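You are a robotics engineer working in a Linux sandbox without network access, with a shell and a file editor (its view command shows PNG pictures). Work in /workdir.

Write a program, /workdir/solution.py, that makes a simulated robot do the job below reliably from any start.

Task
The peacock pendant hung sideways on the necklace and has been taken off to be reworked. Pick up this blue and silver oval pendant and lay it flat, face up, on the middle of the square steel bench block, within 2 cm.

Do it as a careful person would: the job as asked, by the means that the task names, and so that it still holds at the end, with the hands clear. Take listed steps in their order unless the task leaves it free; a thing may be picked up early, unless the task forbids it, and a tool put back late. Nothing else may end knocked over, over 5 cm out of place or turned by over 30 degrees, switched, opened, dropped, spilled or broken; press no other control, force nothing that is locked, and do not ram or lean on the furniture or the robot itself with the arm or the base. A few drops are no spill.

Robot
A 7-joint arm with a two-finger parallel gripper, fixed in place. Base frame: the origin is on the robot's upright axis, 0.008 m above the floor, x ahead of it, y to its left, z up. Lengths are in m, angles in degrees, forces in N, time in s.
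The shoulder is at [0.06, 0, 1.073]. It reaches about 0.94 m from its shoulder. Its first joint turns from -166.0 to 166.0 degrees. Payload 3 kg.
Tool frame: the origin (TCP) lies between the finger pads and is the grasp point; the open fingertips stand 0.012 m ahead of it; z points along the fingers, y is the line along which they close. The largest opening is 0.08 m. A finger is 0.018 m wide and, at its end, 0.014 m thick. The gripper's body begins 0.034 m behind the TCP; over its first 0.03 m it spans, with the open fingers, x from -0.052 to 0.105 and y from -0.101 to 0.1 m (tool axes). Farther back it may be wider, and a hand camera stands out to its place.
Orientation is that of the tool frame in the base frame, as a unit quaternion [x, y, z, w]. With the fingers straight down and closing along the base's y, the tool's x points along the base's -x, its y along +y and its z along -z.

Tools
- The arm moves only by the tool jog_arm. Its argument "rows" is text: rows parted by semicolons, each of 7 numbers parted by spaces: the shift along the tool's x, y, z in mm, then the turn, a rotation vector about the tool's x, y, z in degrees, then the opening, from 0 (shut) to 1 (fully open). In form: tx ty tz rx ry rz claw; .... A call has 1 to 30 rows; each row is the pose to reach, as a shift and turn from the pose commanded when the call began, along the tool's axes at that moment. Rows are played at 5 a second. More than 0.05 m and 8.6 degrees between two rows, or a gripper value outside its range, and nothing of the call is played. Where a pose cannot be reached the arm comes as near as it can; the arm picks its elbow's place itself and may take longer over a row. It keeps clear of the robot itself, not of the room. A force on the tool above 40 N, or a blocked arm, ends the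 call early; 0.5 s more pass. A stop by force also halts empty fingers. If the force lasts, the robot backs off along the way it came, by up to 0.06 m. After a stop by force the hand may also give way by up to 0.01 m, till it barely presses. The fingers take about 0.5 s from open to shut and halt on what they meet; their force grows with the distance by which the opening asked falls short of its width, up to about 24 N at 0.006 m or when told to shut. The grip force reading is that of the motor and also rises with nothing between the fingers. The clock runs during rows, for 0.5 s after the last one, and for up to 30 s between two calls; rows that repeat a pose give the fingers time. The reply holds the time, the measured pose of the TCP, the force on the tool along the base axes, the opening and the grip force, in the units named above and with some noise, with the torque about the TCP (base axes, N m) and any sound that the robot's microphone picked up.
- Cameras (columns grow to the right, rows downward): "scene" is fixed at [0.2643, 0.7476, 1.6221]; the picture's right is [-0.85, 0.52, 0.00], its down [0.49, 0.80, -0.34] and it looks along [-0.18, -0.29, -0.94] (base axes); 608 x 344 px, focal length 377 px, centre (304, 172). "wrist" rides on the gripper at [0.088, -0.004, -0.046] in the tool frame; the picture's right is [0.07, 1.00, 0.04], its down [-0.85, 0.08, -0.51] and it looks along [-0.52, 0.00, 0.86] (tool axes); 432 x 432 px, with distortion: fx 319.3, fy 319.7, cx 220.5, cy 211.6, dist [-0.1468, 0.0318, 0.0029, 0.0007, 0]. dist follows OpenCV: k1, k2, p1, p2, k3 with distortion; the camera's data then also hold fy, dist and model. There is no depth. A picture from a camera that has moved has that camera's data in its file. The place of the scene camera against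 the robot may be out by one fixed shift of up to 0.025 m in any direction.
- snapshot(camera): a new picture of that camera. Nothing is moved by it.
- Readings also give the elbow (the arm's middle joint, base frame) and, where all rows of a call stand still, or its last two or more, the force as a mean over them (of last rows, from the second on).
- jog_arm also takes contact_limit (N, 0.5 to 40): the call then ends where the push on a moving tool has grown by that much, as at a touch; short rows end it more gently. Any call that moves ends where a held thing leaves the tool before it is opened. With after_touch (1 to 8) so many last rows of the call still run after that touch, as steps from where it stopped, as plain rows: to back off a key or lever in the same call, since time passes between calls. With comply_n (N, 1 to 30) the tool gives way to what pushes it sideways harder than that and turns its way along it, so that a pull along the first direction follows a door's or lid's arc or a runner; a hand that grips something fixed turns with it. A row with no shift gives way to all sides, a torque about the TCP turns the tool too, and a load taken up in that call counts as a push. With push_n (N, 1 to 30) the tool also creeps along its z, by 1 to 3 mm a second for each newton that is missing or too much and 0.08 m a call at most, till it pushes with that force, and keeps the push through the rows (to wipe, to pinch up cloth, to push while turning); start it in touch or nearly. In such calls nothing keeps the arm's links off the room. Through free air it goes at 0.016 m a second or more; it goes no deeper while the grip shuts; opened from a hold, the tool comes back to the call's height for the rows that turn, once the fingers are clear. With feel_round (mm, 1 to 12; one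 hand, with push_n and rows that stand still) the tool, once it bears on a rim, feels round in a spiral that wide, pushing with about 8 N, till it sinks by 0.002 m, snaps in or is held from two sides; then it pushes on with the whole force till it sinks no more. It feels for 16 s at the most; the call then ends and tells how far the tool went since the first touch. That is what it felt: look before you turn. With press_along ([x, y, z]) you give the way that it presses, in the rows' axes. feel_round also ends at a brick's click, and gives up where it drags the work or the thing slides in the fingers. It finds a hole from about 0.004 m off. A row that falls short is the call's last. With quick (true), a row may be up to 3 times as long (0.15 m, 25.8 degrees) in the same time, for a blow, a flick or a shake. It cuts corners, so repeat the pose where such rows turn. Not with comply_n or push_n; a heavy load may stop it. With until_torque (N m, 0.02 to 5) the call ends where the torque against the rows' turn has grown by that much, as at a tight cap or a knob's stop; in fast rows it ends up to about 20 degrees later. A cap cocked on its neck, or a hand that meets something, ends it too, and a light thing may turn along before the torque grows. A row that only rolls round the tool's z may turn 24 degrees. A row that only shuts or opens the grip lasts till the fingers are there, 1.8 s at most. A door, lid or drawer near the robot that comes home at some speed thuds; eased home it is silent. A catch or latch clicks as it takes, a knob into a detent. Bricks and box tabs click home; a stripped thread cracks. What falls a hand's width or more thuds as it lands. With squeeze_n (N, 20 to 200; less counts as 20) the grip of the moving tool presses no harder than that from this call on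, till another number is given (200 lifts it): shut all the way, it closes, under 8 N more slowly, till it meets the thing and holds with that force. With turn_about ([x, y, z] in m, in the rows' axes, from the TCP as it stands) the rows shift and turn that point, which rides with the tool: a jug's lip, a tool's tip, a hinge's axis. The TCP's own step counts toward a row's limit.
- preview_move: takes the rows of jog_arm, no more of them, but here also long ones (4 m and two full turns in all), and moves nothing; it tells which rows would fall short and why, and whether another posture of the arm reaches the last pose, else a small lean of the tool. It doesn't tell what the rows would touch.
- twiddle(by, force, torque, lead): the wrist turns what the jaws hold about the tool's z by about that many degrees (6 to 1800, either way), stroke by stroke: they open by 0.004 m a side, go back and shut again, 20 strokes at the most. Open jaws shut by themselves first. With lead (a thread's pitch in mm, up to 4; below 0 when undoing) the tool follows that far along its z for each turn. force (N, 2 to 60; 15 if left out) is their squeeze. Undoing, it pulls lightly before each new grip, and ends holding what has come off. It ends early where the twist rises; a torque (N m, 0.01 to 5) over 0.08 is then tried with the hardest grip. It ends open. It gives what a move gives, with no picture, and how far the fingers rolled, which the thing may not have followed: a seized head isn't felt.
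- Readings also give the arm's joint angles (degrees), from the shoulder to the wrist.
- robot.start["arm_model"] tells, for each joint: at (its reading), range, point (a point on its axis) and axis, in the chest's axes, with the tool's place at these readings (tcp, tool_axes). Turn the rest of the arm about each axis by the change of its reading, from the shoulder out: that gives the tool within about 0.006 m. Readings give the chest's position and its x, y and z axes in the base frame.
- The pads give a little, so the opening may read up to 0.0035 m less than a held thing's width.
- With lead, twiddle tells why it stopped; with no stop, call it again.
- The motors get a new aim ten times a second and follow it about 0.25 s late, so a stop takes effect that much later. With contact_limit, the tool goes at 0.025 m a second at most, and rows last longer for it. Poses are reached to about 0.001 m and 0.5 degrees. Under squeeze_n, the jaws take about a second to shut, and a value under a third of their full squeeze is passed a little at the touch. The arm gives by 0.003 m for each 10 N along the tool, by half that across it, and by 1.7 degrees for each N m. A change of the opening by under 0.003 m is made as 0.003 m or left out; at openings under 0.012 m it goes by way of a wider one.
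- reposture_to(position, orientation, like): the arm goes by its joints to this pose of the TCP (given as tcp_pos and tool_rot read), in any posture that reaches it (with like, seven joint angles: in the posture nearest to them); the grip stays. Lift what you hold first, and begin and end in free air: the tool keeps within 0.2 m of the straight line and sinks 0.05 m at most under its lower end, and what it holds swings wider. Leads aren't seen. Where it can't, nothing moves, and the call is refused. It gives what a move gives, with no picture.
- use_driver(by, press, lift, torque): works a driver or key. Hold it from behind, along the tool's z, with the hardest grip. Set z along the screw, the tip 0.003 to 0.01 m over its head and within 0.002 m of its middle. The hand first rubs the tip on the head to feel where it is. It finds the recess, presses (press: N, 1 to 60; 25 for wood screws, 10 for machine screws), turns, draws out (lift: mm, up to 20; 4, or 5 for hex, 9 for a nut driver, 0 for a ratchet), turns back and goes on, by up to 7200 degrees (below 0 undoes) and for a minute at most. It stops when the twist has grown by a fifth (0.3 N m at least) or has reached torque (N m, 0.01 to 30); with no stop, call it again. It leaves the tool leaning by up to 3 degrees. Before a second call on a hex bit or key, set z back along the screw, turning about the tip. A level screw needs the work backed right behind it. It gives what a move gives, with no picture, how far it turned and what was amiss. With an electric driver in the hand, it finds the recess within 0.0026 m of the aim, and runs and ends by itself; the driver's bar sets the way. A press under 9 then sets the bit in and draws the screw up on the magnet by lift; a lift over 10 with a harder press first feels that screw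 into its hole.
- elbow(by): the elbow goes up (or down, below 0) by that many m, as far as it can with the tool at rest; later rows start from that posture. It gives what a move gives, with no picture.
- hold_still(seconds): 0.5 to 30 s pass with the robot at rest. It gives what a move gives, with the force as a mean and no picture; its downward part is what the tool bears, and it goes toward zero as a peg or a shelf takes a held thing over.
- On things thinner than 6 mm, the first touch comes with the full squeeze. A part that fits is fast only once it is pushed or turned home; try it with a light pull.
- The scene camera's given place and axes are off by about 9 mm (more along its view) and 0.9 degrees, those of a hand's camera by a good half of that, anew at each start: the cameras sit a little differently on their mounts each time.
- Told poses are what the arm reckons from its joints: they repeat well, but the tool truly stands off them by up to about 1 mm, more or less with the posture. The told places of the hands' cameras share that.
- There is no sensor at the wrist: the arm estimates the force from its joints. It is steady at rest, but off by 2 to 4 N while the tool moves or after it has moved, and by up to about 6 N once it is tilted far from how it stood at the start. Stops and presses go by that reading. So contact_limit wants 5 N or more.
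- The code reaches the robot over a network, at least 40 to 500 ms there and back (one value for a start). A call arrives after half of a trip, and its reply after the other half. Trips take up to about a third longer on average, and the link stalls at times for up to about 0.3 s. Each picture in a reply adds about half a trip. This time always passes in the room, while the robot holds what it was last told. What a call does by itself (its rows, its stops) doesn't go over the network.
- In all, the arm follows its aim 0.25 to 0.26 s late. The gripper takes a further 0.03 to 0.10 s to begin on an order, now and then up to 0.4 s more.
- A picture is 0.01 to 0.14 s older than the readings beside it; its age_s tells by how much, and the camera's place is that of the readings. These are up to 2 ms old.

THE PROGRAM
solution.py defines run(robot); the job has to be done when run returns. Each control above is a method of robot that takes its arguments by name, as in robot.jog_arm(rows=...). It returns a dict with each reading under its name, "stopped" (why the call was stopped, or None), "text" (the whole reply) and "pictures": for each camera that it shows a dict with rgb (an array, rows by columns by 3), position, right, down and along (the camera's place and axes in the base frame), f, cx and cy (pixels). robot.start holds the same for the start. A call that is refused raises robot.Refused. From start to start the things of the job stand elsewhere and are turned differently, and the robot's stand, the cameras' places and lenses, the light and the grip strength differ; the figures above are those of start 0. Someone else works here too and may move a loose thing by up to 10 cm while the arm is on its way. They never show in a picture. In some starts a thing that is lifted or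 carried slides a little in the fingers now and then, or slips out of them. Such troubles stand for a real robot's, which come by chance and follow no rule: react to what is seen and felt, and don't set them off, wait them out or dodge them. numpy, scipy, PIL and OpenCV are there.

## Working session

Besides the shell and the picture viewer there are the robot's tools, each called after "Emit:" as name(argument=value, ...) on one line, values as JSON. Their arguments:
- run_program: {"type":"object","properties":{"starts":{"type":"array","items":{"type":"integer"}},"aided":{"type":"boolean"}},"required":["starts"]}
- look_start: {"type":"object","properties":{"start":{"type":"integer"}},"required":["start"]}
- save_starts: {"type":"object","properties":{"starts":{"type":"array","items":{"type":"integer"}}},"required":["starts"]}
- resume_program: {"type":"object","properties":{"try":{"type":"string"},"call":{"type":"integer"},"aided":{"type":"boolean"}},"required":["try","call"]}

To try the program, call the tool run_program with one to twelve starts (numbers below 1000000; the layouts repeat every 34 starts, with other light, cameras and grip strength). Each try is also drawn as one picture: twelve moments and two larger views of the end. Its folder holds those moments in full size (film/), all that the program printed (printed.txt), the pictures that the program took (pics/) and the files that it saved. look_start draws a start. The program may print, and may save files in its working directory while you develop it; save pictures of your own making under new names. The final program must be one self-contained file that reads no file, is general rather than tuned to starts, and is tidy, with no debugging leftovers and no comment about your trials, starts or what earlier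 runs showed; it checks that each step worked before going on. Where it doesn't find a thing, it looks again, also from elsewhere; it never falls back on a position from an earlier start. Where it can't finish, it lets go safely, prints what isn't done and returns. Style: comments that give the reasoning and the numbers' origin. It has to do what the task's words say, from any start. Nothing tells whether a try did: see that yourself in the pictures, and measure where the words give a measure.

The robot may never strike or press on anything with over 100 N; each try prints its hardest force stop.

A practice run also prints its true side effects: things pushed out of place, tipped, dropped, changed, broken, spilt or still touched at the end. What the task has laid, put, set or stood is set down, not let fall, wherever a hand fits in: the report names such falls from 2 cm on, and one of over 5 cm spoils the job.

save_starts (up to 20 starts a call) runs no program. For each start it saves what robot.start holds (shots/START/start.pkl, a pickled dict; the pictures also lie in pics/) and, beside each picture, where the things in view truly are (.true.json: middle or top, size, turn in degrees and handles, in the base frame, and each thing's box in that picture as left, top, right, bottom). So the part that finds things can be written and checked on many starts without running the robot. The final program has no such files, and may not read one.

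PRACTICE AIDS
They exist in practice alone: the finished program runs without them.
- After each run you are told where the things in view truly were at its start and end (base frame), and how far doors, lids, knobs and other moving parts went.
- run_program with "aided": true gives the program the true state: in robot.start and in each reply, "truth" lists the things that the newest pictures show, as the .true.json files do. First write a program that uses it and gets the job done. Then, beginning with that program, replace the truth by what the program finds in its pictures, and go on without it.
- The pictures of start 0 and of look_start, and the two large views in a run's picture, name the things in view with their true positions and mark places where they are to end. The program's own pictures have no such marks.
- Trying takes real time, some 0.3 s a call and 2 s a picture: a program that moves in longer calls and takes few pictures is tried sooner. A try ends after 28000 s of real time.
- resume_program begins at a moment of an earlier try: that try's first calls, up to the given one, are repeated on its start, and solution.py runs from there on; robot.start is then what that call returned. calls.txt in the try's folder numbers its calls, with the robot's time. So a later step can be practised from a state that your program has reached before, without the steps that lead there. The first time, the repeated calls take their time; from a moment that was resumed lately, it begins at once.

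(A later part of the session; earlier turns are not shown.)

Emit:
run_program(starts=[451,461,462,463,464,467,468,469,470,472,473,475])

```text
start 451: the program ran to its end; ended at 58 s after 40 calls; force stops 0; side effects: none; picture: runs/062_start451/film.png
truly, at the start (base frame, m): peacock pendant middle [0.115, 0.653, 0.771], turned -123.0 degrees; bench block face top [0.419, 0.686, 0.784], turned -49.0 degrees
truly, at the end (base frame, m): peacock pendant middle [0.417, 0.684, 0.79], turned -42.0 degrees; bench block face top [0.419, 0.686, 0.784], turned -49.0 degrees; steel bench block middle [0.419, 0.686, 0.774], turned -43.0 degrees; flat-nose pliers middle [0.592, 0.551, 0.769], turned -29.0 degrees; copper disc middle [0.342, 0.774, 0.766], turned -28.0 degrees; copper disc middle [0.43, 0.773, 0.766], turned -80.0 degrees; flat-nose pliers handle middle [0.601, 0.584, 0.769], turned to -0.0 degrees (shut 17.0, open 0.0); tiger eye bead middle [0.627, 0.671, 0.775], turned 13.0 degrees; chasing hammer middle [0.278, 0.796, 0.777], turned 52.0 degrees; stone bead link middle [0.658, 0.6, 0.773], turned -24.0 degrees; tiger eye bead middle [0.652, 0.652, 0.775], turned 107.0 degrees; jasper bead middle [0.619, 0.721, 0.774], turned 154.0 degrees; chain-nose pliers middle [0.663, 0.385, 0.77], turned -33.0 degrees; digital caliper middle [0.499, 0.824, 0.769], turned -85.0 degrees; stone bead link middle [0.667, 0.614, 0.773], turned -49.0 degrees; tiger eye bead middle [0.649, 0.674, 0.775], turned 60.0 degrees
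truly, parts that move: flat-nose pliers handle turns from 17 (shut) to 0 (open) degrees: -0 at the start, -0 to -0 on the way, -0 at the end; chain-nose pliers handle turns from 17 (shut) to 0 (open) degrees: -0 at the start, -0 to -0 on the way, -0 at the end; large jump ring end turns from 0 (shut) to 35 (open) degrees: 0 at the start, 0 to 0 on the way, 0 at the end
Done: the pendant lies face up on the middle of the bench block.

start 461: the program ran to its end; ended at 65 s after 39 calls; force stops 0; side effects: none; picture: runs/062_start461/film.png
truly, at the start (base frame, m): peacock pendant middle [0.1, 0.607, 0.76], turned 95.0 degrees; bench block face top [0.276, 0.702, 0.774], turned -52.0 degrees; copper disc middle [0.187, 0.711, 0.755], turned -57.0 degrees
truly, at the end (base frame, m): peacock pendant middle [0.277, 0.703, 0.779], turned 162.0 degrees; bench block face top [0.276, 0.702, 0.774], turned -52.0 degrees; steel bench block middle [0.276, 0.702, 0.764], turned -46.0 degrees; turquoise bead middle [0.378, 0.548, 0.759], turned 57.0 degrees; copper disc middle [0.187, 0.711, 0.755], turned -57.0 degrees; copper disc middle [0.205, 0.738, 0.755], turned 13.0 degrees; carnelian bead middle [0.393, 0.67, 0.759], turned -101.0 degrees; flat-nose pliers middle [0.477, 0.59, 0.759], turned -13.0 degrees; copper disc middle [0.263, 0.795, 0.755], turned -3.0 degrees; flat-nose pliers handle middle [0.478, 0.626, 0.759], turned to -0.0 degrees (shut 17.0, open 0.0); digital caliper middle [0.362, 0.821, 0.759], turned -58.0 degrees; caliper slide middle [0.357, 0.851, 0.761], slid to 0.022 (shut 0.0, open 0.1); stone bead link middle [0.52, 0.738, 0.763], turned -76.0 degrees; stone bead link middle [0.536, 0.739, 0.763], turned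 -101.0 degrees; turquoise bead middle [0.56, 0.725, 0.764], turned 102.0 degrees; chasing hammer middle [0.185, 0.887, 0.767], turned 33.0 degrees
truly, parts that move: flat-nose pliers handle turns from 17 (shut) to 0 (open) degrees: -0 at the start, -0 to -0 on the way, -0 at the end; caliper slide slides from 0 (shut) to 100 (open) mm: 22 at the start, 22 to 22 on the way, 22 at the end; chain-nose pliers handle turns from 17 (shut) to 0 (open) degrees: -0 at the start, -0 to -0 on the way, -0 at the end
Done: the pendant lies face up on the middle of the bench block.

start 462: the program ran to its end; ended at 136 s after 72 calls; force stops 0; side effects: none; picture: runs/062_start462/film.png
truly, at the start (base frame, m): peacock pendant middle [0.137, 0.526, 0.762], turned -57.0 degrees; bench block face top [0.254, 0.708, 0.776], turned -34.0 degrees; chain-nose pliers middle [0.517, 0.486, 0.761], turned -46.0 degrees; stone bead link middle [0.612, 0.413, 0.761], turned 91.0 degrees; stone bead link middle [0.67, 0.34, 0.761], turned 128.0 degrees; chain-nose pliers handle middle [0.536, 0.514, 0.761], turned to -0.0 degrees (shut 17.0, open 0.0); stone bead link middle [0.67, 0.384, 0.761], turned -39.0 degrees; flat-nose pliers middle [0.432, 0.575, 0.761], turned 50.0 degrees; round pendant blank middle [0.693, 0.31, 0.758], turned -39.0 degrees; wire-wrapped silk bead middle [0.646, 0.435, 0.762], turned -77.0 degrees; wire-wrapped silk bead middle [0.701, 0.38, 0.762], turned -40.0 degrees; flat-nose pliers handle middle [0.401, 0.592, 0.761], turned to -0.0 degrees (shut 17.0, open 0.0)
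truly, at the end (base frame, m): peacock pendant middle [0.25, 0.705, 0.781], turned 75.0 degrees; bench block face top [0.253, 0.707, 0.776], turned -34.0 degrees; turquoise bead middle [0.313, 0.595, 0.761], turned 54.0 degrees; steel bench block middle [0.253, 0.707, 0.766], turned -28.0 degrees; carnelian bead middle [0.316, 0.68, 0.761], turned -94.0 degrees; flat-nose pliers handle middle [0.401, 0.592, 0.761], turned to -0.0 degrees (shut 17.0, open 0.0); copper disc middle [0.136, 0.751, 0.757], turned -71.0 degrees; copper disc middle [0.195, 0.77, 0.757], turned -37.0 degrees; flat-nose pliers middle [0.432, 0.575, 0.761], turned 50.0 degrees; copper disc middle [0.171, 0.778, 0.757], turned -24.0 degrees; caliper slide middle [0.246, 0.822, 0.763], slid to 0.022 (shut 0.0, open 0.1); digital caliper middle [0.272, 0.806, 0.761], turned -8.0 degrees; chain-nose pliers middle [0.517, 0.486, 0.761], turned -46.0 degrees; chain-nose pliers handle middle [0.536, 0.514, 0.761], turned to -0.0 degrees (shut 17.0, open 0.0); tiger eye bead middle [0.501, 0.798, 0.767], turned 56.0 degrees; bead organiser box middle [0.514, 0.776, 0.771], turned -38.0 degrees
truly, parts that move: chain-nose pliers handle turns from 17 (shut) to 0 (open) degrees: -0 at the start, -0 to -0 on the way, -0 at the end; flat-nose pliers handle turns from 17 (shut) to 0 (open) degrees: -0 at the start, -0 to -0 on the way, -0 at the end; caliper slide slides from 0 (shut) to 100 (open) mm: 22 at the start, 22 to 22 on the way, 22 at the end; bead box catch turns from 0 (shut) to 30 (open) degrees: -0 at the start, -0 to -0 on the way, -0 at the end; bead box lid turns from 0 (shut) to 105 (open) degrees: 105 at the start, 105 to 105 on the way, 105 at the end; large jump ring end turns from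 0 (shut) to 35 (open) degrees: 0 at the start, 0 to 0 on the way, 0 at the end; large jump ring end turns from 0 (shut) to 35 (open) degrees: -0 at the start, -0 to -0 on the way, -0 at the end; large jump ring end turns from 0 (shut) to 35 (open) degrees: -0 at the start, -0 to -0 on the way, -0 at the end
Done: the pendant lies face up on the middle of the bench block.

start 463: the program ran to its end; ended at 54 s after 33 calls; force stops 0; side effects: none; picture: runs/062_start463/film.png
truly, at the start (base frame, m): peacock pendant middle [0.309, 0.616, 0.766], turned 67.0 degrees; bench block face top [0.386, 0.679, 0.78], turned -60.0 degrees
truly, at the end (base frame, m): peacock pendant middle [0.387, 0.677, 0.785], turned 147.0 degrees; bench block face top [0.386, 0.679, 0.78], turned -60.0 degrees; turquoise bead middle [0.434, 0.576, 0.765], turned -56.0 degrees; steel bench block middle [0.386, 0.679, 0.77], turned -54.0 degrees; copper disc middle [0.276, 0.725, 0.761], turned -51.0 degrees; copper disc middle [0.345, 0.736, 0.761], turned -47.0 degrees; copper disc middle [0.434, 0.728, 0.761], turned -37.0 degrees; caliper slide middle [0.363, 0.786, 0.767], slid to 0.022 (shut 0.0, open 0.1); flat-nose pliers handle middle [0.573, 0.563, 0.765], turned to -0.0 degrees (shut 17.0, open 0.0); flat-nose pliers middle [0.597, 0.535, 0.765], turned 28.0 degrees; digital caliper middle [0.393, 0.781, 0.765], turned 16.0 degrees; chain-nose pliers middle [0.62, 0.391, 0.765], turned -41.0 degrees; chain-nose pliers handle middle [0.638, 0.425, 0.766], turned to -0.0 degrees (shut 17.0, open 0.0); chasing hammer middle [0.245, 0.844, 0.773], turned 41.0 degrees; bead organiser box middle [0.677, 0.725, 0.774], turned -35.0 degrees
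truly, parts that move: flat-nose pliers handle turns from 17 (shut) to 0 (open) degrees: -0 at the start, -0 to -0 on the way, -0 at the end; caliper slide slides from 0 (shut) to 100 (open) mm: 22 at the start, 22 to 22 on the way, 22 at the end; chain-nose pliers handle turns from 17 (shut) to 0 (open) degrees: -0 at the start, -0 to -0 on the way, -0 at the end; white task lamp switch turns from 0 (shut) to 60 (open) degrees: 60 at the start, 60 to 60 on the way, 60 at the end
Done: the pendant lies face up on the middle of the bench block.

start 464: the program ran to its end; ended at 62 s after 34 calls; force stops 0; side effects: none; picture: runs/062_start464/film.png
truly, at the start (base frame, m): peacock pendant middle [0.082, 0.564, 0.767], turned -40.0 degrees; bench block face top [0.362, 0.716, 0.78], turned -39.0 degrees; copper disc middle [0.258, 0.734, 0.762], turned -54.0 degrees; turquoise bead middle [0.394, 0.623, 0.765], turned 3.0 degrees; copper disc middle [0.261, 0.781, 0.762], turned -84.0 degrees; steel bench block middle [0.362, 0.716, 0.771], turned -33.0 degrees; flat-nose pliers middle [0.479, 0.549, 0.765], turned 11.0 degrees
truly, at the end (base frame, m): peacock pendant middle [0.361, 0.716, 0.786], turned -24.0 degrees; bench block face top [0.362, 0.716, 0.78], turned -39.0 degrees; turquoise bead middle [0.394, 0.623, 0.765], turned 3.0 degrees; flat-nose pliers middle [0.479, 0.549, 0.765], turned 11.0 degrees; steel bench block middle [0.362, 0.716, 0.771], turned -33.0 degrees; flat-nose pliers handle middle [0.465, 0.581, 0.766], turned to -0.0 degrees (shut 17.0, open 0.0); copper disc middle [0.258, 0.734, 0.762], turned -54.0 degrees; copper disc middle [0.261, 0.781, 0.762], turned -84.0 degrees; copper disc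 middle [0.409, 0.763, 0.762], turned -5.0 degrees; carnelian bead middle [0.51, 0.693, 0.765], turned -89.0 degrees; digital caliper middle [0.39, 0.785, 0.766], turned -47.0 degrees; caliper slide middle [0.38, 0.813, 0.768], slid to 0.022 (shut 0.0, open 0.1); chasing hammer middle [0.214, 0.855, 0.774], turned 29.0 degrees; stone bead link middle [0.617, 0.726, 0.769], turned -44.0 degrees; chain-nose pliers middle [0.631, 0.357, 0.766], turned -43.0 degrees; stone bead link middle [0.63, 0.736, 0.769], turned -69.0 degrees
truly, parts that move: flat-nose pliers handle turns from 17 (shut) to 0 (open) degrees: -0 at the start, -0 to -0 on the way, -0 at the end; caliper slide slides from 0 (shut) to 100 (open) mm: 22 at the start, 22 to 22 on the way, 22 at the end; chain-nose pliers handle turns from 17 (shut) to 0 (open) degrees: -0 at the start, -0 to -0 on the way, -0 at the end; large jump ring end turns from 0 (shut) to 35 (open) degrees: 0 at the start, 0 to 0 on the way, 0 at the end; large jump ring end turns from 0 (shut) to 35 (open) degrees: 0 at the start, 0 to 0 on the way, 0 at the end
Done: the pendant lies face up on the middle of the bench block.

start 467: the program ran to its end; ended at 57 s after 38 calls; force stops 0; side effects: none; picture: runs/062_start467/film.png
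truly, at the start (base frame, m): peacock pendant middle [0.461, 0.384, 0.772], turned -21.0 degrees; bench block face top [0.373, 0.617, 0.785], turned -34.0 degrees; chain-nose pliers middle [0.617, 0.302, 0.77], turned -10.0 degrees; chain-nose pliers handle middle [0.615, 0.338, 0.77], turned to -0.0 degrees (shut 17.0, open 0.0); flat-nose pliers middle [0.539, 0.477, 0.77], turned 62.0 degrees; flat-nose pliers handle middle [0.506, 0.486, 0.77], turned to -0.0 degrees (shut 17.0, open 0.0); stone bead link middle [0.726, 0.273, 0.77], turned 134.0 degrees; stone bead link middle [0.702, 0.36, 0.77], turned 63.0 degrees; wire-wrapped silk bead middle [0.729, 0.305, 0.771], turned -84.0 degrees; stone bead link middle [0.747, 0.251, 0.77], turned -46.0 degrees; round pendant blank middle [0.761, 0.174, 0.767], turned -46.0 degrees; wire-wrapped silk bead middle [0.778, 0.243, 0.771], turned -47.0 degrees; wire-wrapped silk bead middle [0.725, 0.419, 0.771], turned -86.0 degrees; small clear bag middle [0.783, 0.308, 0.767]
truly, at the end (base frame, m): peacock pendant middle [0.375, 0.617, 0.791], turned -31.0 degrees; bench block face top [0.373, 0.617, 0.785], turned -34.0 degrees; steel bench block middle [0.373, 0.617, 0.775], turned -28.0 degrees; turquoise bead middle [0.447, 0.576, 0.77], turned 34.0 degrees; copper disc middle [0.268, 0.675, 0.767], turned -102.0 degrees; flat-nose pliers handle middle [0.506, 0.486, 0.77], turned to -0.0 degrees (shut 17.0, open 0.0); copper disc middle [0.392, 0.707, 0.767], turned -66.0 degrees; copper disc middle [0.294, 0.738, 0.767], turned -55.0 degrees; flat-nose pliers middle [0.539, 0.477, 0.77], turned 62.0 degrees; carnelian bead middle [0.499, 0.67, 0.77], turned -68.0 degrees; howlite bead middle [0.567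, 0.653, 0.774], turned -18.0 degrees; howlite bead middle [0.573, 0.669, 0.774], turned 123.0 degrees; digital caliper middle [0.441, 0.781, 0.77], turned -34.0 degrees; howlite bead middle [0.587, 0.663, 0.774], turned 29.0 degrees; howlite bead middle [0.597, 0.643, 0.774], turned 76.0 degrees; ear wire middle [0.608, 0.605, 0.77], turned -10.0 degrees
truly, parts that move: chain-nose pliers handle turns from 17 (shut) to 0 (open) degrees: -0 at the start, -0 to -0 on the way, -0 at the end; flat-nose pliers handle turns from 17 (shut) to 0 (open) degrees: -0 at the start, -0 to -0 on the way, -0 at the end; caliper slide slides from 0 (shut) to 100 (open) mm: 22 at the start, 22 to 22 on the way, 22 at the end; large jump ring end turns from 0 (shut) to 35 (open) degrees: 0 at the start, 0 to 0 on the way, 0 at the end; large jump ring end turns from 0 (shut) to 35 (open) degrees: 0 at the start, 0 to 0 on the way, 0 at the end
Done: the pendant lies face up on the middle of the bench block.

start 468: the program ran to its end; ended at 59 s after 34 calls; force stops 0; side effects: none; picture: runs/062_start468/film.png
truly, at the start (base frame, m): peacock pendant middle [0.339, 0.35, 0.776], turned -98.0 degrees; bench block face top [0.332, 0.718, 0.789], turned -57.0 degrees
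truly, at the end (base frame, m): peacock pendant middle [0.331, 0.717, 0.795], turned -23.0 degrees; bench block face top [0.332, 0.718, 0.789], turned -57.0 degrees; turquoise bead middle [0.39, 0.578, 0.774], turned 13.0 degrees; copper disc middle [0.241, 0.703, 0.771], turned 9.0 degrees; steel bench block middle [0.332, 0.718, 0.779], turned -51.0 degrees; carnelian bead middle [0.423, 0.694, 0.774], turned -7.0 degrees; copper disc middle [0.319, 0.77, 0.771], turned -39.0 degrees; flat-nose pliers handle middle [0.494, 0.577, 0.774], turned to -0.0 degrees (shut 17.0, open 0.0); copper disc middle [0.252, 0.797, 0.771], turned -4.0 degrees; flat-nose pliers middle [0.524, 0.557, 0.774], turned 45.0 degrees; caliper slide middle [0.343, 0.821, 0.776], slid to 0.022 (shut 0.0, open 0.1); digital caliper middle [0.367, 0.803, 0.774], turned -13.0 degrees; ear wire middle [0.553, 0.748, 0.774], turned -9.0 degrees; chain-nose pliers middle [0.63, 0.47, 0.775], turned -23.0 degrees; howlite bead middle [0.542, 0.786, 0.778], turned 77.0 degrees; ear wire middle [0.575, 0.743, 0.774], turned -23.0 degrees
truly, parts that move: caliper slide slides from 0 (shut) to 100 (open) mm: 22 at the start, 22 to 22 on the way, 22 at the end; flat-nose pliers handle turns from 17 (shut) to 0 (open) degrees: -0 at the start, -0 to -0 on the way, -0 at the end; chain-nose pliers handle turns from 17 (shut) to 0 (open) degrees: -0 at the start, -0 to -0 on the way, -0 at the end; bead box catch turns from 0 (shut) to 30 (open) degrees: -0 at the start, -0 to -0 on the way, -0 at the end; bead box lid turns from 0 (shut) to 105 (open) degrees: 105 at the start, 105 to 105 on the way, 105 at the end; white task lamp switch turns from 0 (shut) to 60 (open) degrees: 60 at the start, 60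 to 60 on the way, 60 at the end; large jump ring end turns from 0 (shut) to 35 (open) degrees: 0 at the start, 0 to 0 on the way, 0 at the end
Done: the pendant lies face up on the middle of the bench block.

start 469: the program ran to its end; ended at 106 s after 67 calls; force stops 0; side effects: none; picture: runs/062_start469/film.png
truly, at the start (base frame, m): peacock pendant middle [0.119, 0.574, 0.756], turned 42.0 degrees; bench block face top [0.377, 0.704, 0.769], turned -37.0 degrees; chain-nose pliers middle [0.647, 0.391, 0.755], turned -84.0 degrees; flat-nose pliers middle [0.506, 0.527, 0.754], turned 19.0 degrees; chain-nose pliers handle middle [0.684, 0.404, 0.755], turned to -0.0 degrees (shut 17.0, open 0.0); flat-nose pliers handle middle [0.488, 0.555, 0.755], turned to -0.0 degrees (shut 17.0, open 0.0); stone bead link middle [0.735, 0.433, 0.754], turned 150.0 degrees; stone bead link middle [0.773, 0.368, 0.754], turned 138.0 degrees; wire-wrapped silk bead middle [0.774, 0.4, 0.755], turned -80.0 degrees; stone bead link middle [0.796, 0.348, 0.754], turned -42.0 degrees; round pendant blank middle [0.815, 0.273, 0.751], turned -42.0 degrees
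truly, at the end (base frame, m): peacock pendant middle [0.375, 0.7, 0.775], turned 65.0 degrees; bench block face top [0.377, 0.703, 0.769], turned -37.0 degrees; copper disc middle [0.302, 0.684, 0.751], turned -55.0 degrees; steel bench block middle [0.377, 0.703, 0.76], turned -31.0 degrees; flat-nose pliers handle middle [0.488, 0.555, 0.755], turned to -0.0 degrees (shut 17.0, open 0.0); flat-nose pliers middle [0.506, 0.527, 0.754], turned 19.0 degrees; copper disc middle [0.307, 0.784, 0.751], turned -4.0 degrees; copper disc middle [0.434, 0.77, 0.751], turned 0.0 degrees; caliper slide middle [0.426, 0.863, 0.757], slid to 0.022 (shut 0.0, open 0.1); chasing hammer middle [0.296, 0.832, 0.763], turned 74.0 degrees; digital caliper middle [0.456, 0.855, 0.755], turned 9.0 degrees; chain-nose pliers middle [0.647, 0.391, 0.755], turned -84.0 degrees; tiger eye bead middle [0.61, 0.789, 0.76], turned 30.0 degrees; tiger eye bead middle [0.64, 0.779, 0.76], turned 124.0 degrees; chain-nose pliers handle middle [0.684, 0.404, 0.755], turned to -0.0 degrees (shut 17.0, open 0.0)
truly, parts that move: chain-nose pliers handle turns from 17 (shut) to 0 (open) degrees: -0 at the start, -0 to -0 on the way, -0 at the end; flat-nose pliers handle turns from 17 (shut) to 0 (open) degrees: -0 at the start, -0 to -0 on the way, -0 at the end; caliper slide slides from 0 (shut) to 100 (open) mm: 22 at the start, 22 to 22 on the way, 22 at the end; large jump ring end turns from 0 (shut) to 35 (open) degrees: 0 at the start, 0 to 0 on the way, 0 at the end; large jump ring end turns from 0 (shut) to 35 (open) degrees: -0 at the start, -0 to -0 on the way, -0 at the end; large jump ring end turns from 0 (shut) to 35 (open) degrees: -0 at the start, -0 to -0 on the way, -0 at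 the end
Done: the pendant lies face up on the middle of the bench block.

start 470: the program ran to its end; ended at 60 s after 40 calls; force stops 0; side effects: none; picture: runs/062_start470/film.png
truly, at the start (base frame, m): peacock pendant middle [0.18, 0.641, 0.767], turned 111.0 degrees; bench block face top [0.33, 0.668, 0.78], turned -40.0 degrees
truly, at the end (base frame, m): peacock pendant middle [0.33, 0.667, 0.786], turned 157.0 degrees; bench block face top [0.33, 0.668, 0.78], turned -40.0 degrees; steel bench block middle [0.33, 0.668, 0.77], turned -34.0 degrees; turquoise bead middle [0.386, 0.633, 0.765], turned 28.0 degrees; copper disc middle [0.28, 0.722, 0.762], turned -23.0 degrees; carnelian bead middle [0.45, 0.635, 0.765], turned -46.0 degrees; copper disc middle [0.341, 0.729, 0.762], turned -86.0 degrees; flat-nose pliers handle middle [0.473, 0.521, 0.766], turned to -0.0 degrees (shut 17.0, open 0.0); copper disc middle [0.256, 0.782, 0.762], turned -7.0 degrees; flat-nose pliers middle [0.51, 0.528, 0.766], turned 87.0 degrees; ear wire middle [0.543, 0.696, 0.765], turned -27.0 degrees; howlite bead middle [0.519, 0.755, 0.769], turned -35.0 degrees; ear wire middle [0.562, 0.685, 0.765], turned -41.0 degrees; digital caliper middle [0.413, 0.827, 0.765], turned -29.0 degrees; howlite bead middle [0.544, 0.736, 0.769], turned 59.0 degrees; caliper slide middle [0.394, 0.851, 0.767], slid to 0.022 (shut 0.0, open 0.1)
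truly, parts that move: flat-nose pliers handle turns from 17 (shut) to 0 (open) degrees: -0 at the start, -0 to -0 on the way, -0 at the end; caliper slide slides from 0 (shut) to 100 (open) mm: 22 at the start, 22 to 22 on the way, 22 at the end; chain-nose pliers handle turns from 17 (shut) to 0 (open) degrees: -0 at the start, -0 to -0 on the way, -0 at the end; large jump ring end turns from 0 (shut) to 35 (open) degrees: 0 at the start, 0 to 0 on the way, 0 at the end
Done: the pendant lies face up on the middle of the bench block.

start 472: the program ran to its end; ended at 59 s after 33 calls; force stops 0; side effects: none; picture: runs/062_start472/film.png
truly, at the start (base frame, m): peacock pendant middle [0.161, 0.494, 0.769], turned 22.0 degrees; bench block face top [0.415, 0.615, 0.782], turned -58.0 degrees; turquoise bead middle [0.435, 0.529, 0.767], turned 22.0 degrees; steel bench block middle [0.415, 0.615, 0.773], turned -52.0 degrees; copper disc middle [0.305, 0.695, 0.764], turned -102.0 degrees; flat-nose pliers handle middle [0.549, 0.483, 0.768], turned to -0.0 degrees (shut 17.0, open 0.0); copper disc middle [0.376, 0.711, 0.764], turned -13.0 degrees; carnelian bead middle [0.492, 0.637, 0.767], turned -47.0 degrees; copper disc middle [0.423, 0.693, 0.764], turned -50.0 degrees; flat-nose pliers middle [0.57, 0.454, 0.768], turned 23.0 degrees; chasing hammer middle [0.266, 0.764, 0.776], turned 22.0 degrees; stone bead link middle [0.641, 0.563, 0.771], turned -39.0 degrees; digital caliper middle [0.487, 0.768, 0.768], turned -50.0 degrees; howlite bead middle [0.617, 0.652, 0.771], turned 45.0 degrees; stone bead link middle [0.652, 0.573, 0.771], turned -64.0 degrees; tiger eye bead middle [0.629, 0.638, 0.773], turned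 -2.0 degrees
truly, at the end (base frame, m): peacock pendant middle [0.415, 0.614, 0.788], turned -33.0 degrees; bench block face top [0.415, 0.615, 0.782], turned -58.0 degrees; turquoise bead middle [0.435, 0.529, 0.767], turned 22.0 degrees; steel bench block middle [0.415, 0.615, 0.773], turned -52.0 degrees; carnelian bead middle [0.492, 0.637, 0.767], turned -47.0 degrees; copper disc middle [0.305, 0.695, 0.764], turned -102.0 degrees; copper disc middle [0.423, 0.693, 0.764], turned -50.0 degrees; flat-nose pliers handle middle [0.549, 0.483, 0.768], turned to -0.0 degrees (shut 17.0, open 0.0); copper disc middle [0.376, 0.711, 0.764], turned -13.0 degrees; flat-nose pliers middle [0.57, 0.454, 0.768], turned 23.0 degrees; ear wire middle [0.606, 0.614, 0.768], turned -42.0 degrees; ear wire middle [0.622, 0.598, 0.768], turned -55.0 degrees; chasing hammer middle [0.266, 0.764, 0.776], turned 22.0 degrees; howlite bead middle [0.597, 0.675, 0.771], turned -49.0 degrees; stone bead link middle [0.641, 0.563, 0.771], turned -39.0 degrees; howlite bead middle [0.617, 0.652, 0.771], turned 45.0 degrees
truly, parts that move: flat-nose pliers handle turns from 17 (shut) to 0 (open) degrees: -0 at the start, -0 to -0 on the way, -0 at the end; caliper slide slides from 0 (shut) to 100 (open) mm: 22 at the start, 22 to 22 on the way, 22 at the end; bead box lid turns from 0 (shut) to 105 (open) degrees: 105 at the start, 105 to 105 on the way, 105 at the end; large jump ring end turns from 0 (shut) to 35 (open) degrees: 0 at the start, 0 to 0 on the way, 0 at the end
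Done: the pendant lies face up on the middle of the bench block.

start 473: the program ran to its end; ended at 59 s after 41 calls; force stops 0; side effects: none; picture: runs/062_start473/film.png
truly, at the start (base frame, m): peacock pendant middle [0.153, 0.642, 0.756], turned -115.0 degrees; bench block face top [0.367, 0.647, 0.77], turned -49.0 degrees; turquoise bead middle [0.46, 0.588, 0.755], turned 6.0 degrees; steel bench block middle [0.367, 0.647, 0.76], turned -43.0 degrees; flat-nose pliers handle middle [0.558, 0.515, 0.755], turned to -0.0 degrees (shut 17.0, open 0.0); flat-nose pliers middle [0.592, 0.499, 0.755], turned 52.0 degrees; copper disc middle [0.313, 0.717, 0.751], turned -28.0 degrees; chain-nose pliers middle [0.65, 0.295, 0.755], turned -84.0 degrees; copper disc middle [0.373, 0.736, 0.751], turned -37.0 degrees; copper disc middle [0.412, 0.734, 0.751], turned -59.0 degrees; carnelian bead middle [0.545, 0.677, 0.755], turned 2.0 degrees
truly, at the end (base frame, m): peacock pendant middle [0.367, 0.646, 0.775], turned 155.0 degrees; bench block face top [0.367, 0.647, 0.77], turned -49.0 degrees; steel bench block middle [0.367, 0.647, 0.76], turned -43.0 degrees; turquoise bead middle [0.46, 0.588, 0.755], turned 6.0 degrees; copper disc middle [0.313, 0.717, 0.751], turned -28.0 degrees; copper disc middle [0.373, 0.736, 0.751], turned -37.0 degrees; copper disc middle [0.412, 0.734, 0.751], turned -59.0 degrees; flat-nose pliers handle middle [0.558, 0.515, 0.755], turned to -0.0 degrees (shut 17.0, open 0.0); carnelian bead middle [0.545, 0.677, 0.755], turned 2.0 degrees; flat-nose pliers middle [0.592, 0.499, 0.755], turned 52.0 degrees; caliper slide middle [0.429, 0.799, 0.757], slid to 0.022 (shut 0.0, open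 0.1); digital caliper middle [0.448, 0.775, 0.755], turned -28.0 degrees; howlite bead middle [0.59, 0.668, 0.758], turned 11.0 degrees; howlite bead middle [0.584, 0.684, 0.758], turned 152.0 degrees; jasper bead middle [0.579, 0.705, 0.759], turned 11.0 degrees; chasing hammer middle [0.247, 0.811, 0.763], turned 30.0 degrees
truly, parts that move: flat-nose pliers handle turns from 17 (shut) to 0 (open) degrees: -0 at the start, -0 to -0 on the way, -0 at the end; caliper slide slides from 0 (shut) to 100 (open) mm: 22 at the start, 22 to 22 on the way, 22 at the end; bead box lid turns from 0 (shut) to 105 (open) degrees: 105 at the start, 105 to 105 on the way, 105 at the end; white task lamp switch turns from 0 (shut) to 60 (open) degrees: 60 at the start, 60 to 60 on the way, 60 at the end
Done: the pendant lies face up on the middle of the bench block.

start 475: the program ran to its end; ended at 53 s after 33 calls; force stops 0; side effects: none; picture: runs/062_start475/film.png
truly, at the start (base frame, m): peacock pendant middle [0.261, 0.579, 0.757], turned -112.0 degrees; bench block face top [0.351, 0.683, 0.77], turned -23.0 degrees; copper disc middle [0.225, 0.666, 0.752], turned -58.0 degrees
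truly, at the end (base frame, m): peacock pendant middle [0.35, 0.682, 0.776], turned -25.0 degrees; bench block face top [0.351, 0.683, 0.77], turned -23.0 degrees; turquoise bead middle [0.382, 0.592, 0.755], turned -16.0 degrees; steel bench block middle [0.351, 0.683, 0.761], turned -17.0 degrees; copper disc middle [0.225, 0.666, 0.752], turned -58.0 degrees; copper disc middle [0.267, 0.742, 0.752], turned -92.0 degrees; flat-nose pliers handle middle [0.521, 0.559, 0.756], turned to -0.0 degrees (shut 17.0, open 0.0); flat-nose pliers middle [0.55, 0.542, 0.756], turned 45.0 degrees; chain-nose pliers middle [0.626, 0.369, 0.756], turned -77.0 degrees; chasing hammer middle [0.26, 0.888, 0.764], turned 41.0 degrees; chain-nose pliers handle middle [0.658, 0.384, 0.756], turned to -0.0 degrees (shut 17.0, open 0.0)
truly, parts that move: flat-nose pliers handle turns from 17 (shut) to 0 (open) degrees: -0 at the start, -0 to -0 on the way, -0 at the end; caliper slide slides from 0 (shut) to 100 (open) mm: 22 at the start, 22 to 22 on the way, 22 at the end; chain-nose pliers handle turns from 17 (shut) to 0 (open) degrees: -0 at the start, -0 to -0 on the way, -0 at the end
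Done: the pendant lies face up on the middle of the bench block.
```

```bash
cd /workdir && cp dev/main.py solution.py && cp dev/main.py dev/main_v10.py && wc -l solution.py && sed -n 1,330p solution.py
```

```text
1133 solution.py
"""Lays the peacock pendant flat and face up on the middle of the steel bench block.

The scene camera only suggests where to look. The hand camera is first calibrated on the grain
of the bench, which also gives the bench's height, and then measures the block and the pendant.
The pendant is pinched by its rim where the fingers have room, carried low over bare bench and set
down by touch. Each step is checked, and the job is taken up again from whatever is then seen: a
pendant that was moved or has slipped is fetched again, and one that lies face down is turned over.
"""
from dataclasses import dataclass
from itertools import combinations, product

import cv2
import numpy as np
from scipy.ndimage import map_coordinates, maximum_filter
from scipy.optimize import least_squares, minimize
from scipy.spatial.transform import Rotation

MM = 0.001

# The things' own sizes. They may differ by some percent, which the fits allow for.
STONE_AXES = (16.5 * MM, 11 * MM)  # half length and half width of the oval blue stone
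RIM_HEIGHT = 4 * MM                # its widest line above what it lies on
PENDANT_LENGTH = 38 * MM           # with the silver loop and wire at its ends
PENDANT_HEIGHT = 11 * MM           # with the silver peacock on its face
BLOCK_SIDE = 64 * MM
BLOCK_HEIGHT = 19 * MM

# The robot, from its description.
SHOULDER = np.array([0.06, 0.0])
REACH = 0.79                       # from the shoulder's axis, with the fingers straight down
LEAN_GAIN = 3.6 * MM               # more for each degree that the 0.21 m long hand points outwards
MOST_LEAN = 20                     # degrees; the gripper's body then still clears the block
MOST_LEAN_ON_CAMERA = 8            # the same towards the side where the camera stands out
STRAIGHT_ELBOW = 27                # degrees of the fourth joint, whose axis is set off by 8 cm
FULL_OPENING = 80 * MM
TIP = 12 * MM                      # fingertips ahead of the TCP
FINGER_WIDTH = 18 * MM
FINGER_THICKNESS = 14 * MM
EASE = 0.6 * MM                    # frees the fingertips after a touch, so that they drag nothing
TOUCH = 6.0                        # N; just over the 2 to 4 N error of the force reading

# A work bench's usual height. It only aims the first pictures, which measure the true one.
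USUAL_BENCH = 0.75

# Heights of the TCP over the surface that is worked on.
SEARCH_HEIGHT = 0.20               # the picture then covers the 10 cm that a thing may be moved
LOOK_HEIGHT = 0.09                 # about 2 px a mm, with the thing in the picture's middle
READY_HEIGHT = 0.045               # the fingertips still clear the tools, 3 cm at the tallest
CARRY_LIFT = 0.035                 # clears the block and the tools, and keeps any fall short

# The rim of a face-down pendant lies 4 to 7 mm up. With the hand rolled by so many degrees, the
# higher fingertip passes at 4.5 to 8 mm. The least that works is best: more rides over the stone.
TURN_OVER_ROLLS = (6.5, 8, 9.5, 11.5)
# On edge it falls towards the heavy peacock unless it leans well the other way. At 20 degrees
# over the block, the gripper's 0.2 m wide body still clears the tools.
LAY_OVER_ROLL = 20
ATTEMPTS = 14                      # a slip may take three: to carry it again, turn it and centre it


class GiveUp(Exception):
    """The job can't be finished; the text says what is missing."""


def unit(degrees):
    """Level unit vector(s) at the given heading(s)."""
    a = np.radians(degrees)
    return np.stack([np.cos(a), np.sin(a)], -1)


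def wrap(degrees, about=0.0, period=360.0):
    return about + (degrees - about + period / 2) % period - period / 2


def distance(a, b):
    return float(np.linalg.norm(np.subtract(a, b)))


def azimuth(xy):
    return float(np.degrees(np.arctan2(xy[1] - SHOULDER[1], xy[0] - SHOULDER[0])))


def pulled_in(xy, radius):
    """The place itself, or the one on the way to it that lies `radius` from the shoulder."""
    return SHOULDER + unit(azimuth(xy)) * min(radius, distance(xy, SHOULDER))


def blur(image, sigma):
    return cv2.GaussianBlur(image, (0, 0), sigma)


# ---------------------------------------------------------------- pictures

class View:
    """A picture with its camera. `mount` is the camera's true shift and turn from its told
    pose, in its own axes; `hidden` holds sets of points whose hulls cover the fingers."""

    def __init__(self, picture, mount=np.zeros(6), hidden=()):
        self.picture, self.hidden = picture, hidden
        told = np.array([picture["right"], picture["down"], picture["along"]], float).T
        self.origin = np.asarray(picture["position"]) + told @ mount[:3]
        self.axes = told @ Rotation.from_rotvec(mount[3:]).as_matrix()
        self.focal = np.array([picture["f"], picture.get("fy", picture["f"])], float)
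        self.centre = np.array([picture["cx"], picture["cy"]], float)
        self.dist = np.asarray(picture.get("dist", np.zeros(5)), float)

    def remounted(self, mount):
        return View(self.picture, mount, self.hidden)

    def project(self, points):
        c = (points - self.origin) @ self.axes
        # The clip keeps points far outside the picture from folding back into it.
        n = np.clip(c[..., :2] / np.maximum(c[..., 2:], 1e-6), -1.5, 1.5)
        x, y = n[..., 0], n[..., 1]
        k1, k2, p1, p2, k3 = self.dist
        r2 = x * x + y * y
        radial = 1 + r2 * (k1 + r2 * (k2 + r2 * k3))
        bent = np.stack([x * radial + 2 * p1 * x * y + p2 * (r2 + 2 * x * x),
                         y * radial + 2 * p2 * x * y + p1 * (r2 + 2 * y * y)], -1)
        return self.centre + self.focal * bent

    def on_plane(self, pixels, z):
        """Where the rays through these pixels meet the level plane at height z."""
        matrix = np.array([[self.focal[0], 0, self.centre[0]],
                           [0, self.focal[1], self.centre[1]], [0, 0, 1]])
        n = cv2.undistortPointsIter(np.asarray(pixels, float).reshape(-1, 1, 2), matrix, self.dist,
                                    None, None, (cv2.TERM_CRITERIA_COUNT, 20, 0))[:, 0]
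        rays = np.c_[n, np.ones(len(n))] @ self.axes.T
        return (self.origin + rays * (z - self.origin[2]) / rays[:, 2:])[:, :2]

    def aim(self, z):
        """The place at height z that lies in the picture's middle."""
        return self.on_plane(self.centre, z)[0]

    def carried_to(self, xy, z, new_z):
        """The place at height new_z that lies in line with the given one."""
        return self.origin[:2] + (xy - self.origin[:2]) * (self.origin[2] - new_z) / (self.origin[2] - z)

    def clear_pixels(self):
        clear = np.ones(self.picture["rgb"].shape[:2], np.uint8)
        for points in self.hidden:
            cv2.fillConvexPoly(clear, cv2.convexHull(self.project(points).astype(np.int32)), 0)
        return clear


class TopView:
    """A square of the level plane at height z as if seen from straight above, so that things
    have their true size and shape. Columns run along x and rows along y. Colours are
    logarithms: light, shade and colour cast then only add to them and drop out of differences."""

    def __init__(self, view, centre, half, step, z):
        self.step = step
        n = round(half / step)
        self.corner = np.asarray(centre, float) - n * step
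        ticks = np.arange(2 * n + 1) * step
        self.xy = self.corner + np.stack(np.meshgrid(ticks, ticks), -1)
        pixels = np.float32(view.project(np.dstack([self.xy, np.full(self.xy.shape[:2], z)])))
        # The slight blur and the 4 added grey levels keep the noise of dark pixels down.
        colour = np.log(blur(np.float32(view.picture["rgb"]), 0.6) + 4)
        self.colour = cv2.remap(colour, pixels, None, cv2.INTER_LINEAR, borderMode=cv2.BORDER_REPLICATE)
        self.seen = cv2.remap(view.clear_pixels(), pixels, None, cv2.INTER_NEAREST) > 0

    def sample(self, image, xy):
        cells = (np.asarray(xy) - self.corner) / self.step
        return map_coordinates(image, [cells[..., 1], cells[..., 0]], order=1, output=float)

    def shifted(self, image, offset):
        """The image's values at `offset` (in m) from each cell."""
        move = np.float32([[1, 0, -offset[0] / self.step], [0, 1, -offset[1] / self.step]])
        return cv2.warpAffine(np.float32(image), move, image.shape[::-1])

    def against_ground(self):
        """The colours less those of the ground about them: their median over 7 cm, in which
        the pendant or a tool's handle is the lesser part. OpenCV's wide median needs bytes,
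        and 45 steps for each unit of the logarithm just fit into one."""
        shrink = self.step * 21 / 0.07
        small = cv2.resize(self.colour, None, fx=shrink, fy=shrink, interpolation=cv2.INTER_AREA)
        ground = np.float32(cv2.medianBlur(np.uint8(small * 45 + 0.5), 21)) / 45
        return self.colour - cv2.resize(blur(ground, 1), self.seen.shape[::-1])

    def peaks(self, scores, headings, apart, count):
        """The best few (score, place, heading), from one map of scores for each heading."""
        best = np.max(scores, 0) * self.seen
        cells = np.argwhere((best == maximum_filter(best, round(apart / self.step))) & (best > 0))
        found = [(best[r, c], self.xy[r, c], headings[np.argmax([s[r, c] for s in scores])])
                 for r, c in cells]
        return sorted(found, key=lambda f: -f[0])[:count]


def blueness(colour):
    return colour[..., 2] - (colour[..., 0] + colour[..., 1]) / 2


def slopes(image, smoothing=0.7):
    """Slopes along x and y, per cell, less the broad part that soft shadows give."""
    sharp = blur(image, smoothing) - blur(image, 4)
    return cv2.Sobel(sharp, -1, 1, 0) / 8, cv2.Sobel(sharp, -1, 0, 1) / 8


# ---------------------------------------------------------------- the hand camera's calibration

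def bench_grain(view, centre, z):
    """The bench's fine speckle in cells of 1 mm, and the cells where nothing else shows."""
    top = TopView(view, centre, 0.13, MM, z)
    grey = top.colour.mean(2)
    grain = blur(grey, 0.8) - blur(grey, 3)
    spread = 1.5 * np.median(np.abs(grain[top.seen])) + 1e-6  # its standard deviation
    # Things stand off the plane and shadows move with the hand: their strong edges are left out.
    strong = cv2.blur(np.float32(np.abs(grain) > 4 * spread), (5, 5)) > 0.4
    bare = cv2.erode(np.uint8(top.seen & ~strong), np.ones((7, 7))) > 0
    return top, np.float32(np.clip(grain / spread, -3, 3) * bare), bare


def match_grain(first, second, search):
    """Places of 4 cm patches of speckle in one top view, and up to `search` cells off in another."""
    (top, grain, bare), (_, other, other_bare) = first, second
    other = np.pad(other, search)
    half, pairs = 20, []
    for r, c in product(range(0, len(grain) - 2 * half, half), repeat=2):
        patch = np.s_[r:r + 2 * half + 1, c:c + 2 * half + 1]
        if min(bare[patch].mean(), other_bare[patch].mean()) < 0.7:
            continue
        size = 2 * (half + search) + 1
        match = cv2.matchTemplate(other[r:r + size, c:c + size], grain[patch], cv2.TM_CCORR_NORMED)
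        _, best, _, (x, y) = cv2.minMaxLoc(match)
        # Unrelated speckle of this size correlates by about 0.25 at the most.
        if best > 0.3 and 0 < min(x, y) and max(x, y) < 2 * search:
            fine = [(a - b) / (2 * min(a - 2 * m + b, -1e-6))
                    for a, m, b in (match[y, x - 1:x + 2], match[y - 1:y + 2, x])]
            place = top.xy[r + half, c + half]
            pairs.append([place, place + (np.array([x, y]) - search + fine) * top.step])
    return np.reshape(pairs, (-1, 2, 2))


def calibrate(views, centre, z):
    """The camera's mount and the bench's height with which all views agree, or None."""
    fit = np.r_[np.zeros(6), z]
    for search in (30, 5):  # first over the whole error of the told poses, then what is left
        mounted = [view.remounted(fit[:6]) for view in views]
        grains = [bench_grain(view, centre, fit[6]) for view in mounted]
        matches = []
        for i, j in combinations(range(len(views)), 2):
            places = np.insert(match_grain(grains[i], grains[j], search), 2, fit[6], axis=2)
            if len(places) >= 8:
                matches.append((i, j, mounted[i].project(places[:, 0]), mounted[j].project(places[:, 1])))
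        if len({k for match in matches for k in match[:2]}) < len(views):
            return None

        def gaps(p):
            moved = [view.remounted(p[:6]) for view in views]
            return np.concatenate([moved[i].on_plane(a, p[6]) - moved[j].on_plane(b, p[6])
                                   for i, j, a, b in matches]).ravel() / MM

        # The mount is told to about 5 mm and 0.5 degrees; that holds what the views leave open.
        for loss in ("soft_l1", "cauchy"):
            fit = least_squares(lambda p: np.r_[gaps(p), p[:3] / (5 * MM), p[3:6] / np.radians(0.5)],
                                fit, loss=loss, x_scale=MM).x
        if abs(fit[6] - z) > 0.12:
            return None
    # The arm's own poses are good to 1 mm, so true matches agree better than that.
    return (fit[:6], fit[6]) if np.median(np.abs(gaps(fit))) < 0.7 else None


# ---------------------------------------------------------------- the block

@dataclass
class Block:
    xy: np.ndarray
    heading: float
    top: float
    score: float  # how clearly its four edges show, 0 to 1

    @property
    def sure(self):
        # Three edges alone, as between some other things, can score no more than 0.375.
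        return self.score > 0.4

    def covers(self, xy, margin=0.0):
        along_sides = (np.asarray(xy) - self.xy) @ unit([self.heading, self.heading + 90]).T
        return np.abs(along_sides).max(-1) < BLOCK_SIDE / 2 + margin


def steel_slopes(top):
    """Slopes of the brightness and of two hues, each in units of its own grain, and the sum of
    their squares. Steel mirrors the room, and may differ from the bench by a faint hue alone."""
    red, green, _ = cv2.split(top.colour)
    gx, gy = slopes(np.dstack([top.colour.mean(2), blueness(top.colour), red - green]), 1.0)
    if top.seen.any():
        grain = np.median(np.hypot(gx, gy)[top.seen], 0) + 1e-4
        gx, gy = gx / grain, gy / grain
    return gx, gy, np.sum(gx ** 2 + gy ** 2, 2)


def straight_edges(top, gx, gy, power, normal):
    """How surely, 0 to 1, an edge with this normal passes each cell: the share of the slopes that
    stays the same for 9 mm to either side. Grain and clutter cancel out over that length."""
    n = round(9 * MM / top.step)
    offsets = np.stack(np.meshgrid(*[np.arange(-n, n + 1)] * 2), -1)
    line = np.maximum(1 - np.abs(offsets @ normal), 0) * (np.linalg.norm(offsets, axis=2) <= n)
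    line /= line.sum()
    across = cv2.filter2D(gx * float(normal[0]) + gy * float(normal[1]), -1, line)
    # Grain alone has a power of about 4; half of that is added so that still fainter lines fade.
    return np.sum(across ** 2, 2) / (cv2.filter2D(power, -1, line) + 2)


def side_points(normal, count):
    """Points along one side of the block's top, from its middle. They end 13 mm short of the
    rounded corners, as an edge is judged over 9 mm more."""
    along = np.linspace(-1, 1, count)[:, None] * [-normal[1], normal[0]]
    return BLOCK_SIDE / 2 * normal + (BLOCK_SIDE / 2 - 13 * MM) * along


def find_blocks(view, centre, half, step, bench):
    """The likeliest blocks, best first: four straight edges round a mostly plain square of its size."""
    top = TopView(view, centre, half, step, bench + BLOCK_HEIGHT)
    gx, gy, power = steel_slopes(top)
    seen = cv2.erode(np.uint8(top.seen), np.ones((5, 5)))
    # The bead box's compartments are square too, but full of detail well beyond the grain. The
    # busiest third of the places is left out, so that the pendant may lie on the block.
    busy = blur(np.tanh(np.maximum(np.sqrt(power) - 2, 0) / 4), 2)
    inner = [top.shifted(busy, p) for p in 0.35 * BLOCK_SIDE * unit(np.arange(0, 360, 30))]
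    busy = np.mean(np.sort(inner, 0)[:8], 0)
    headings, scores = np.arange(0, 90, 4), []
    for heading in headings:
        sides = []
        for normal in unit([heading, heading + 90]):
            edges = straight_edges(top, gx, gy, power, normal) * seen
            sides += [np.mean([top.shifted(edges, p) for p in side_points(n, 3)], 0)
                      for n in (normal, -normal)]
        scores.append((np.mean(sides, 0) + np.min(sides, 0)) / 2 - busy)
    # Two edges alone, as at some other thing's corner, can score no more than 0.25.
```

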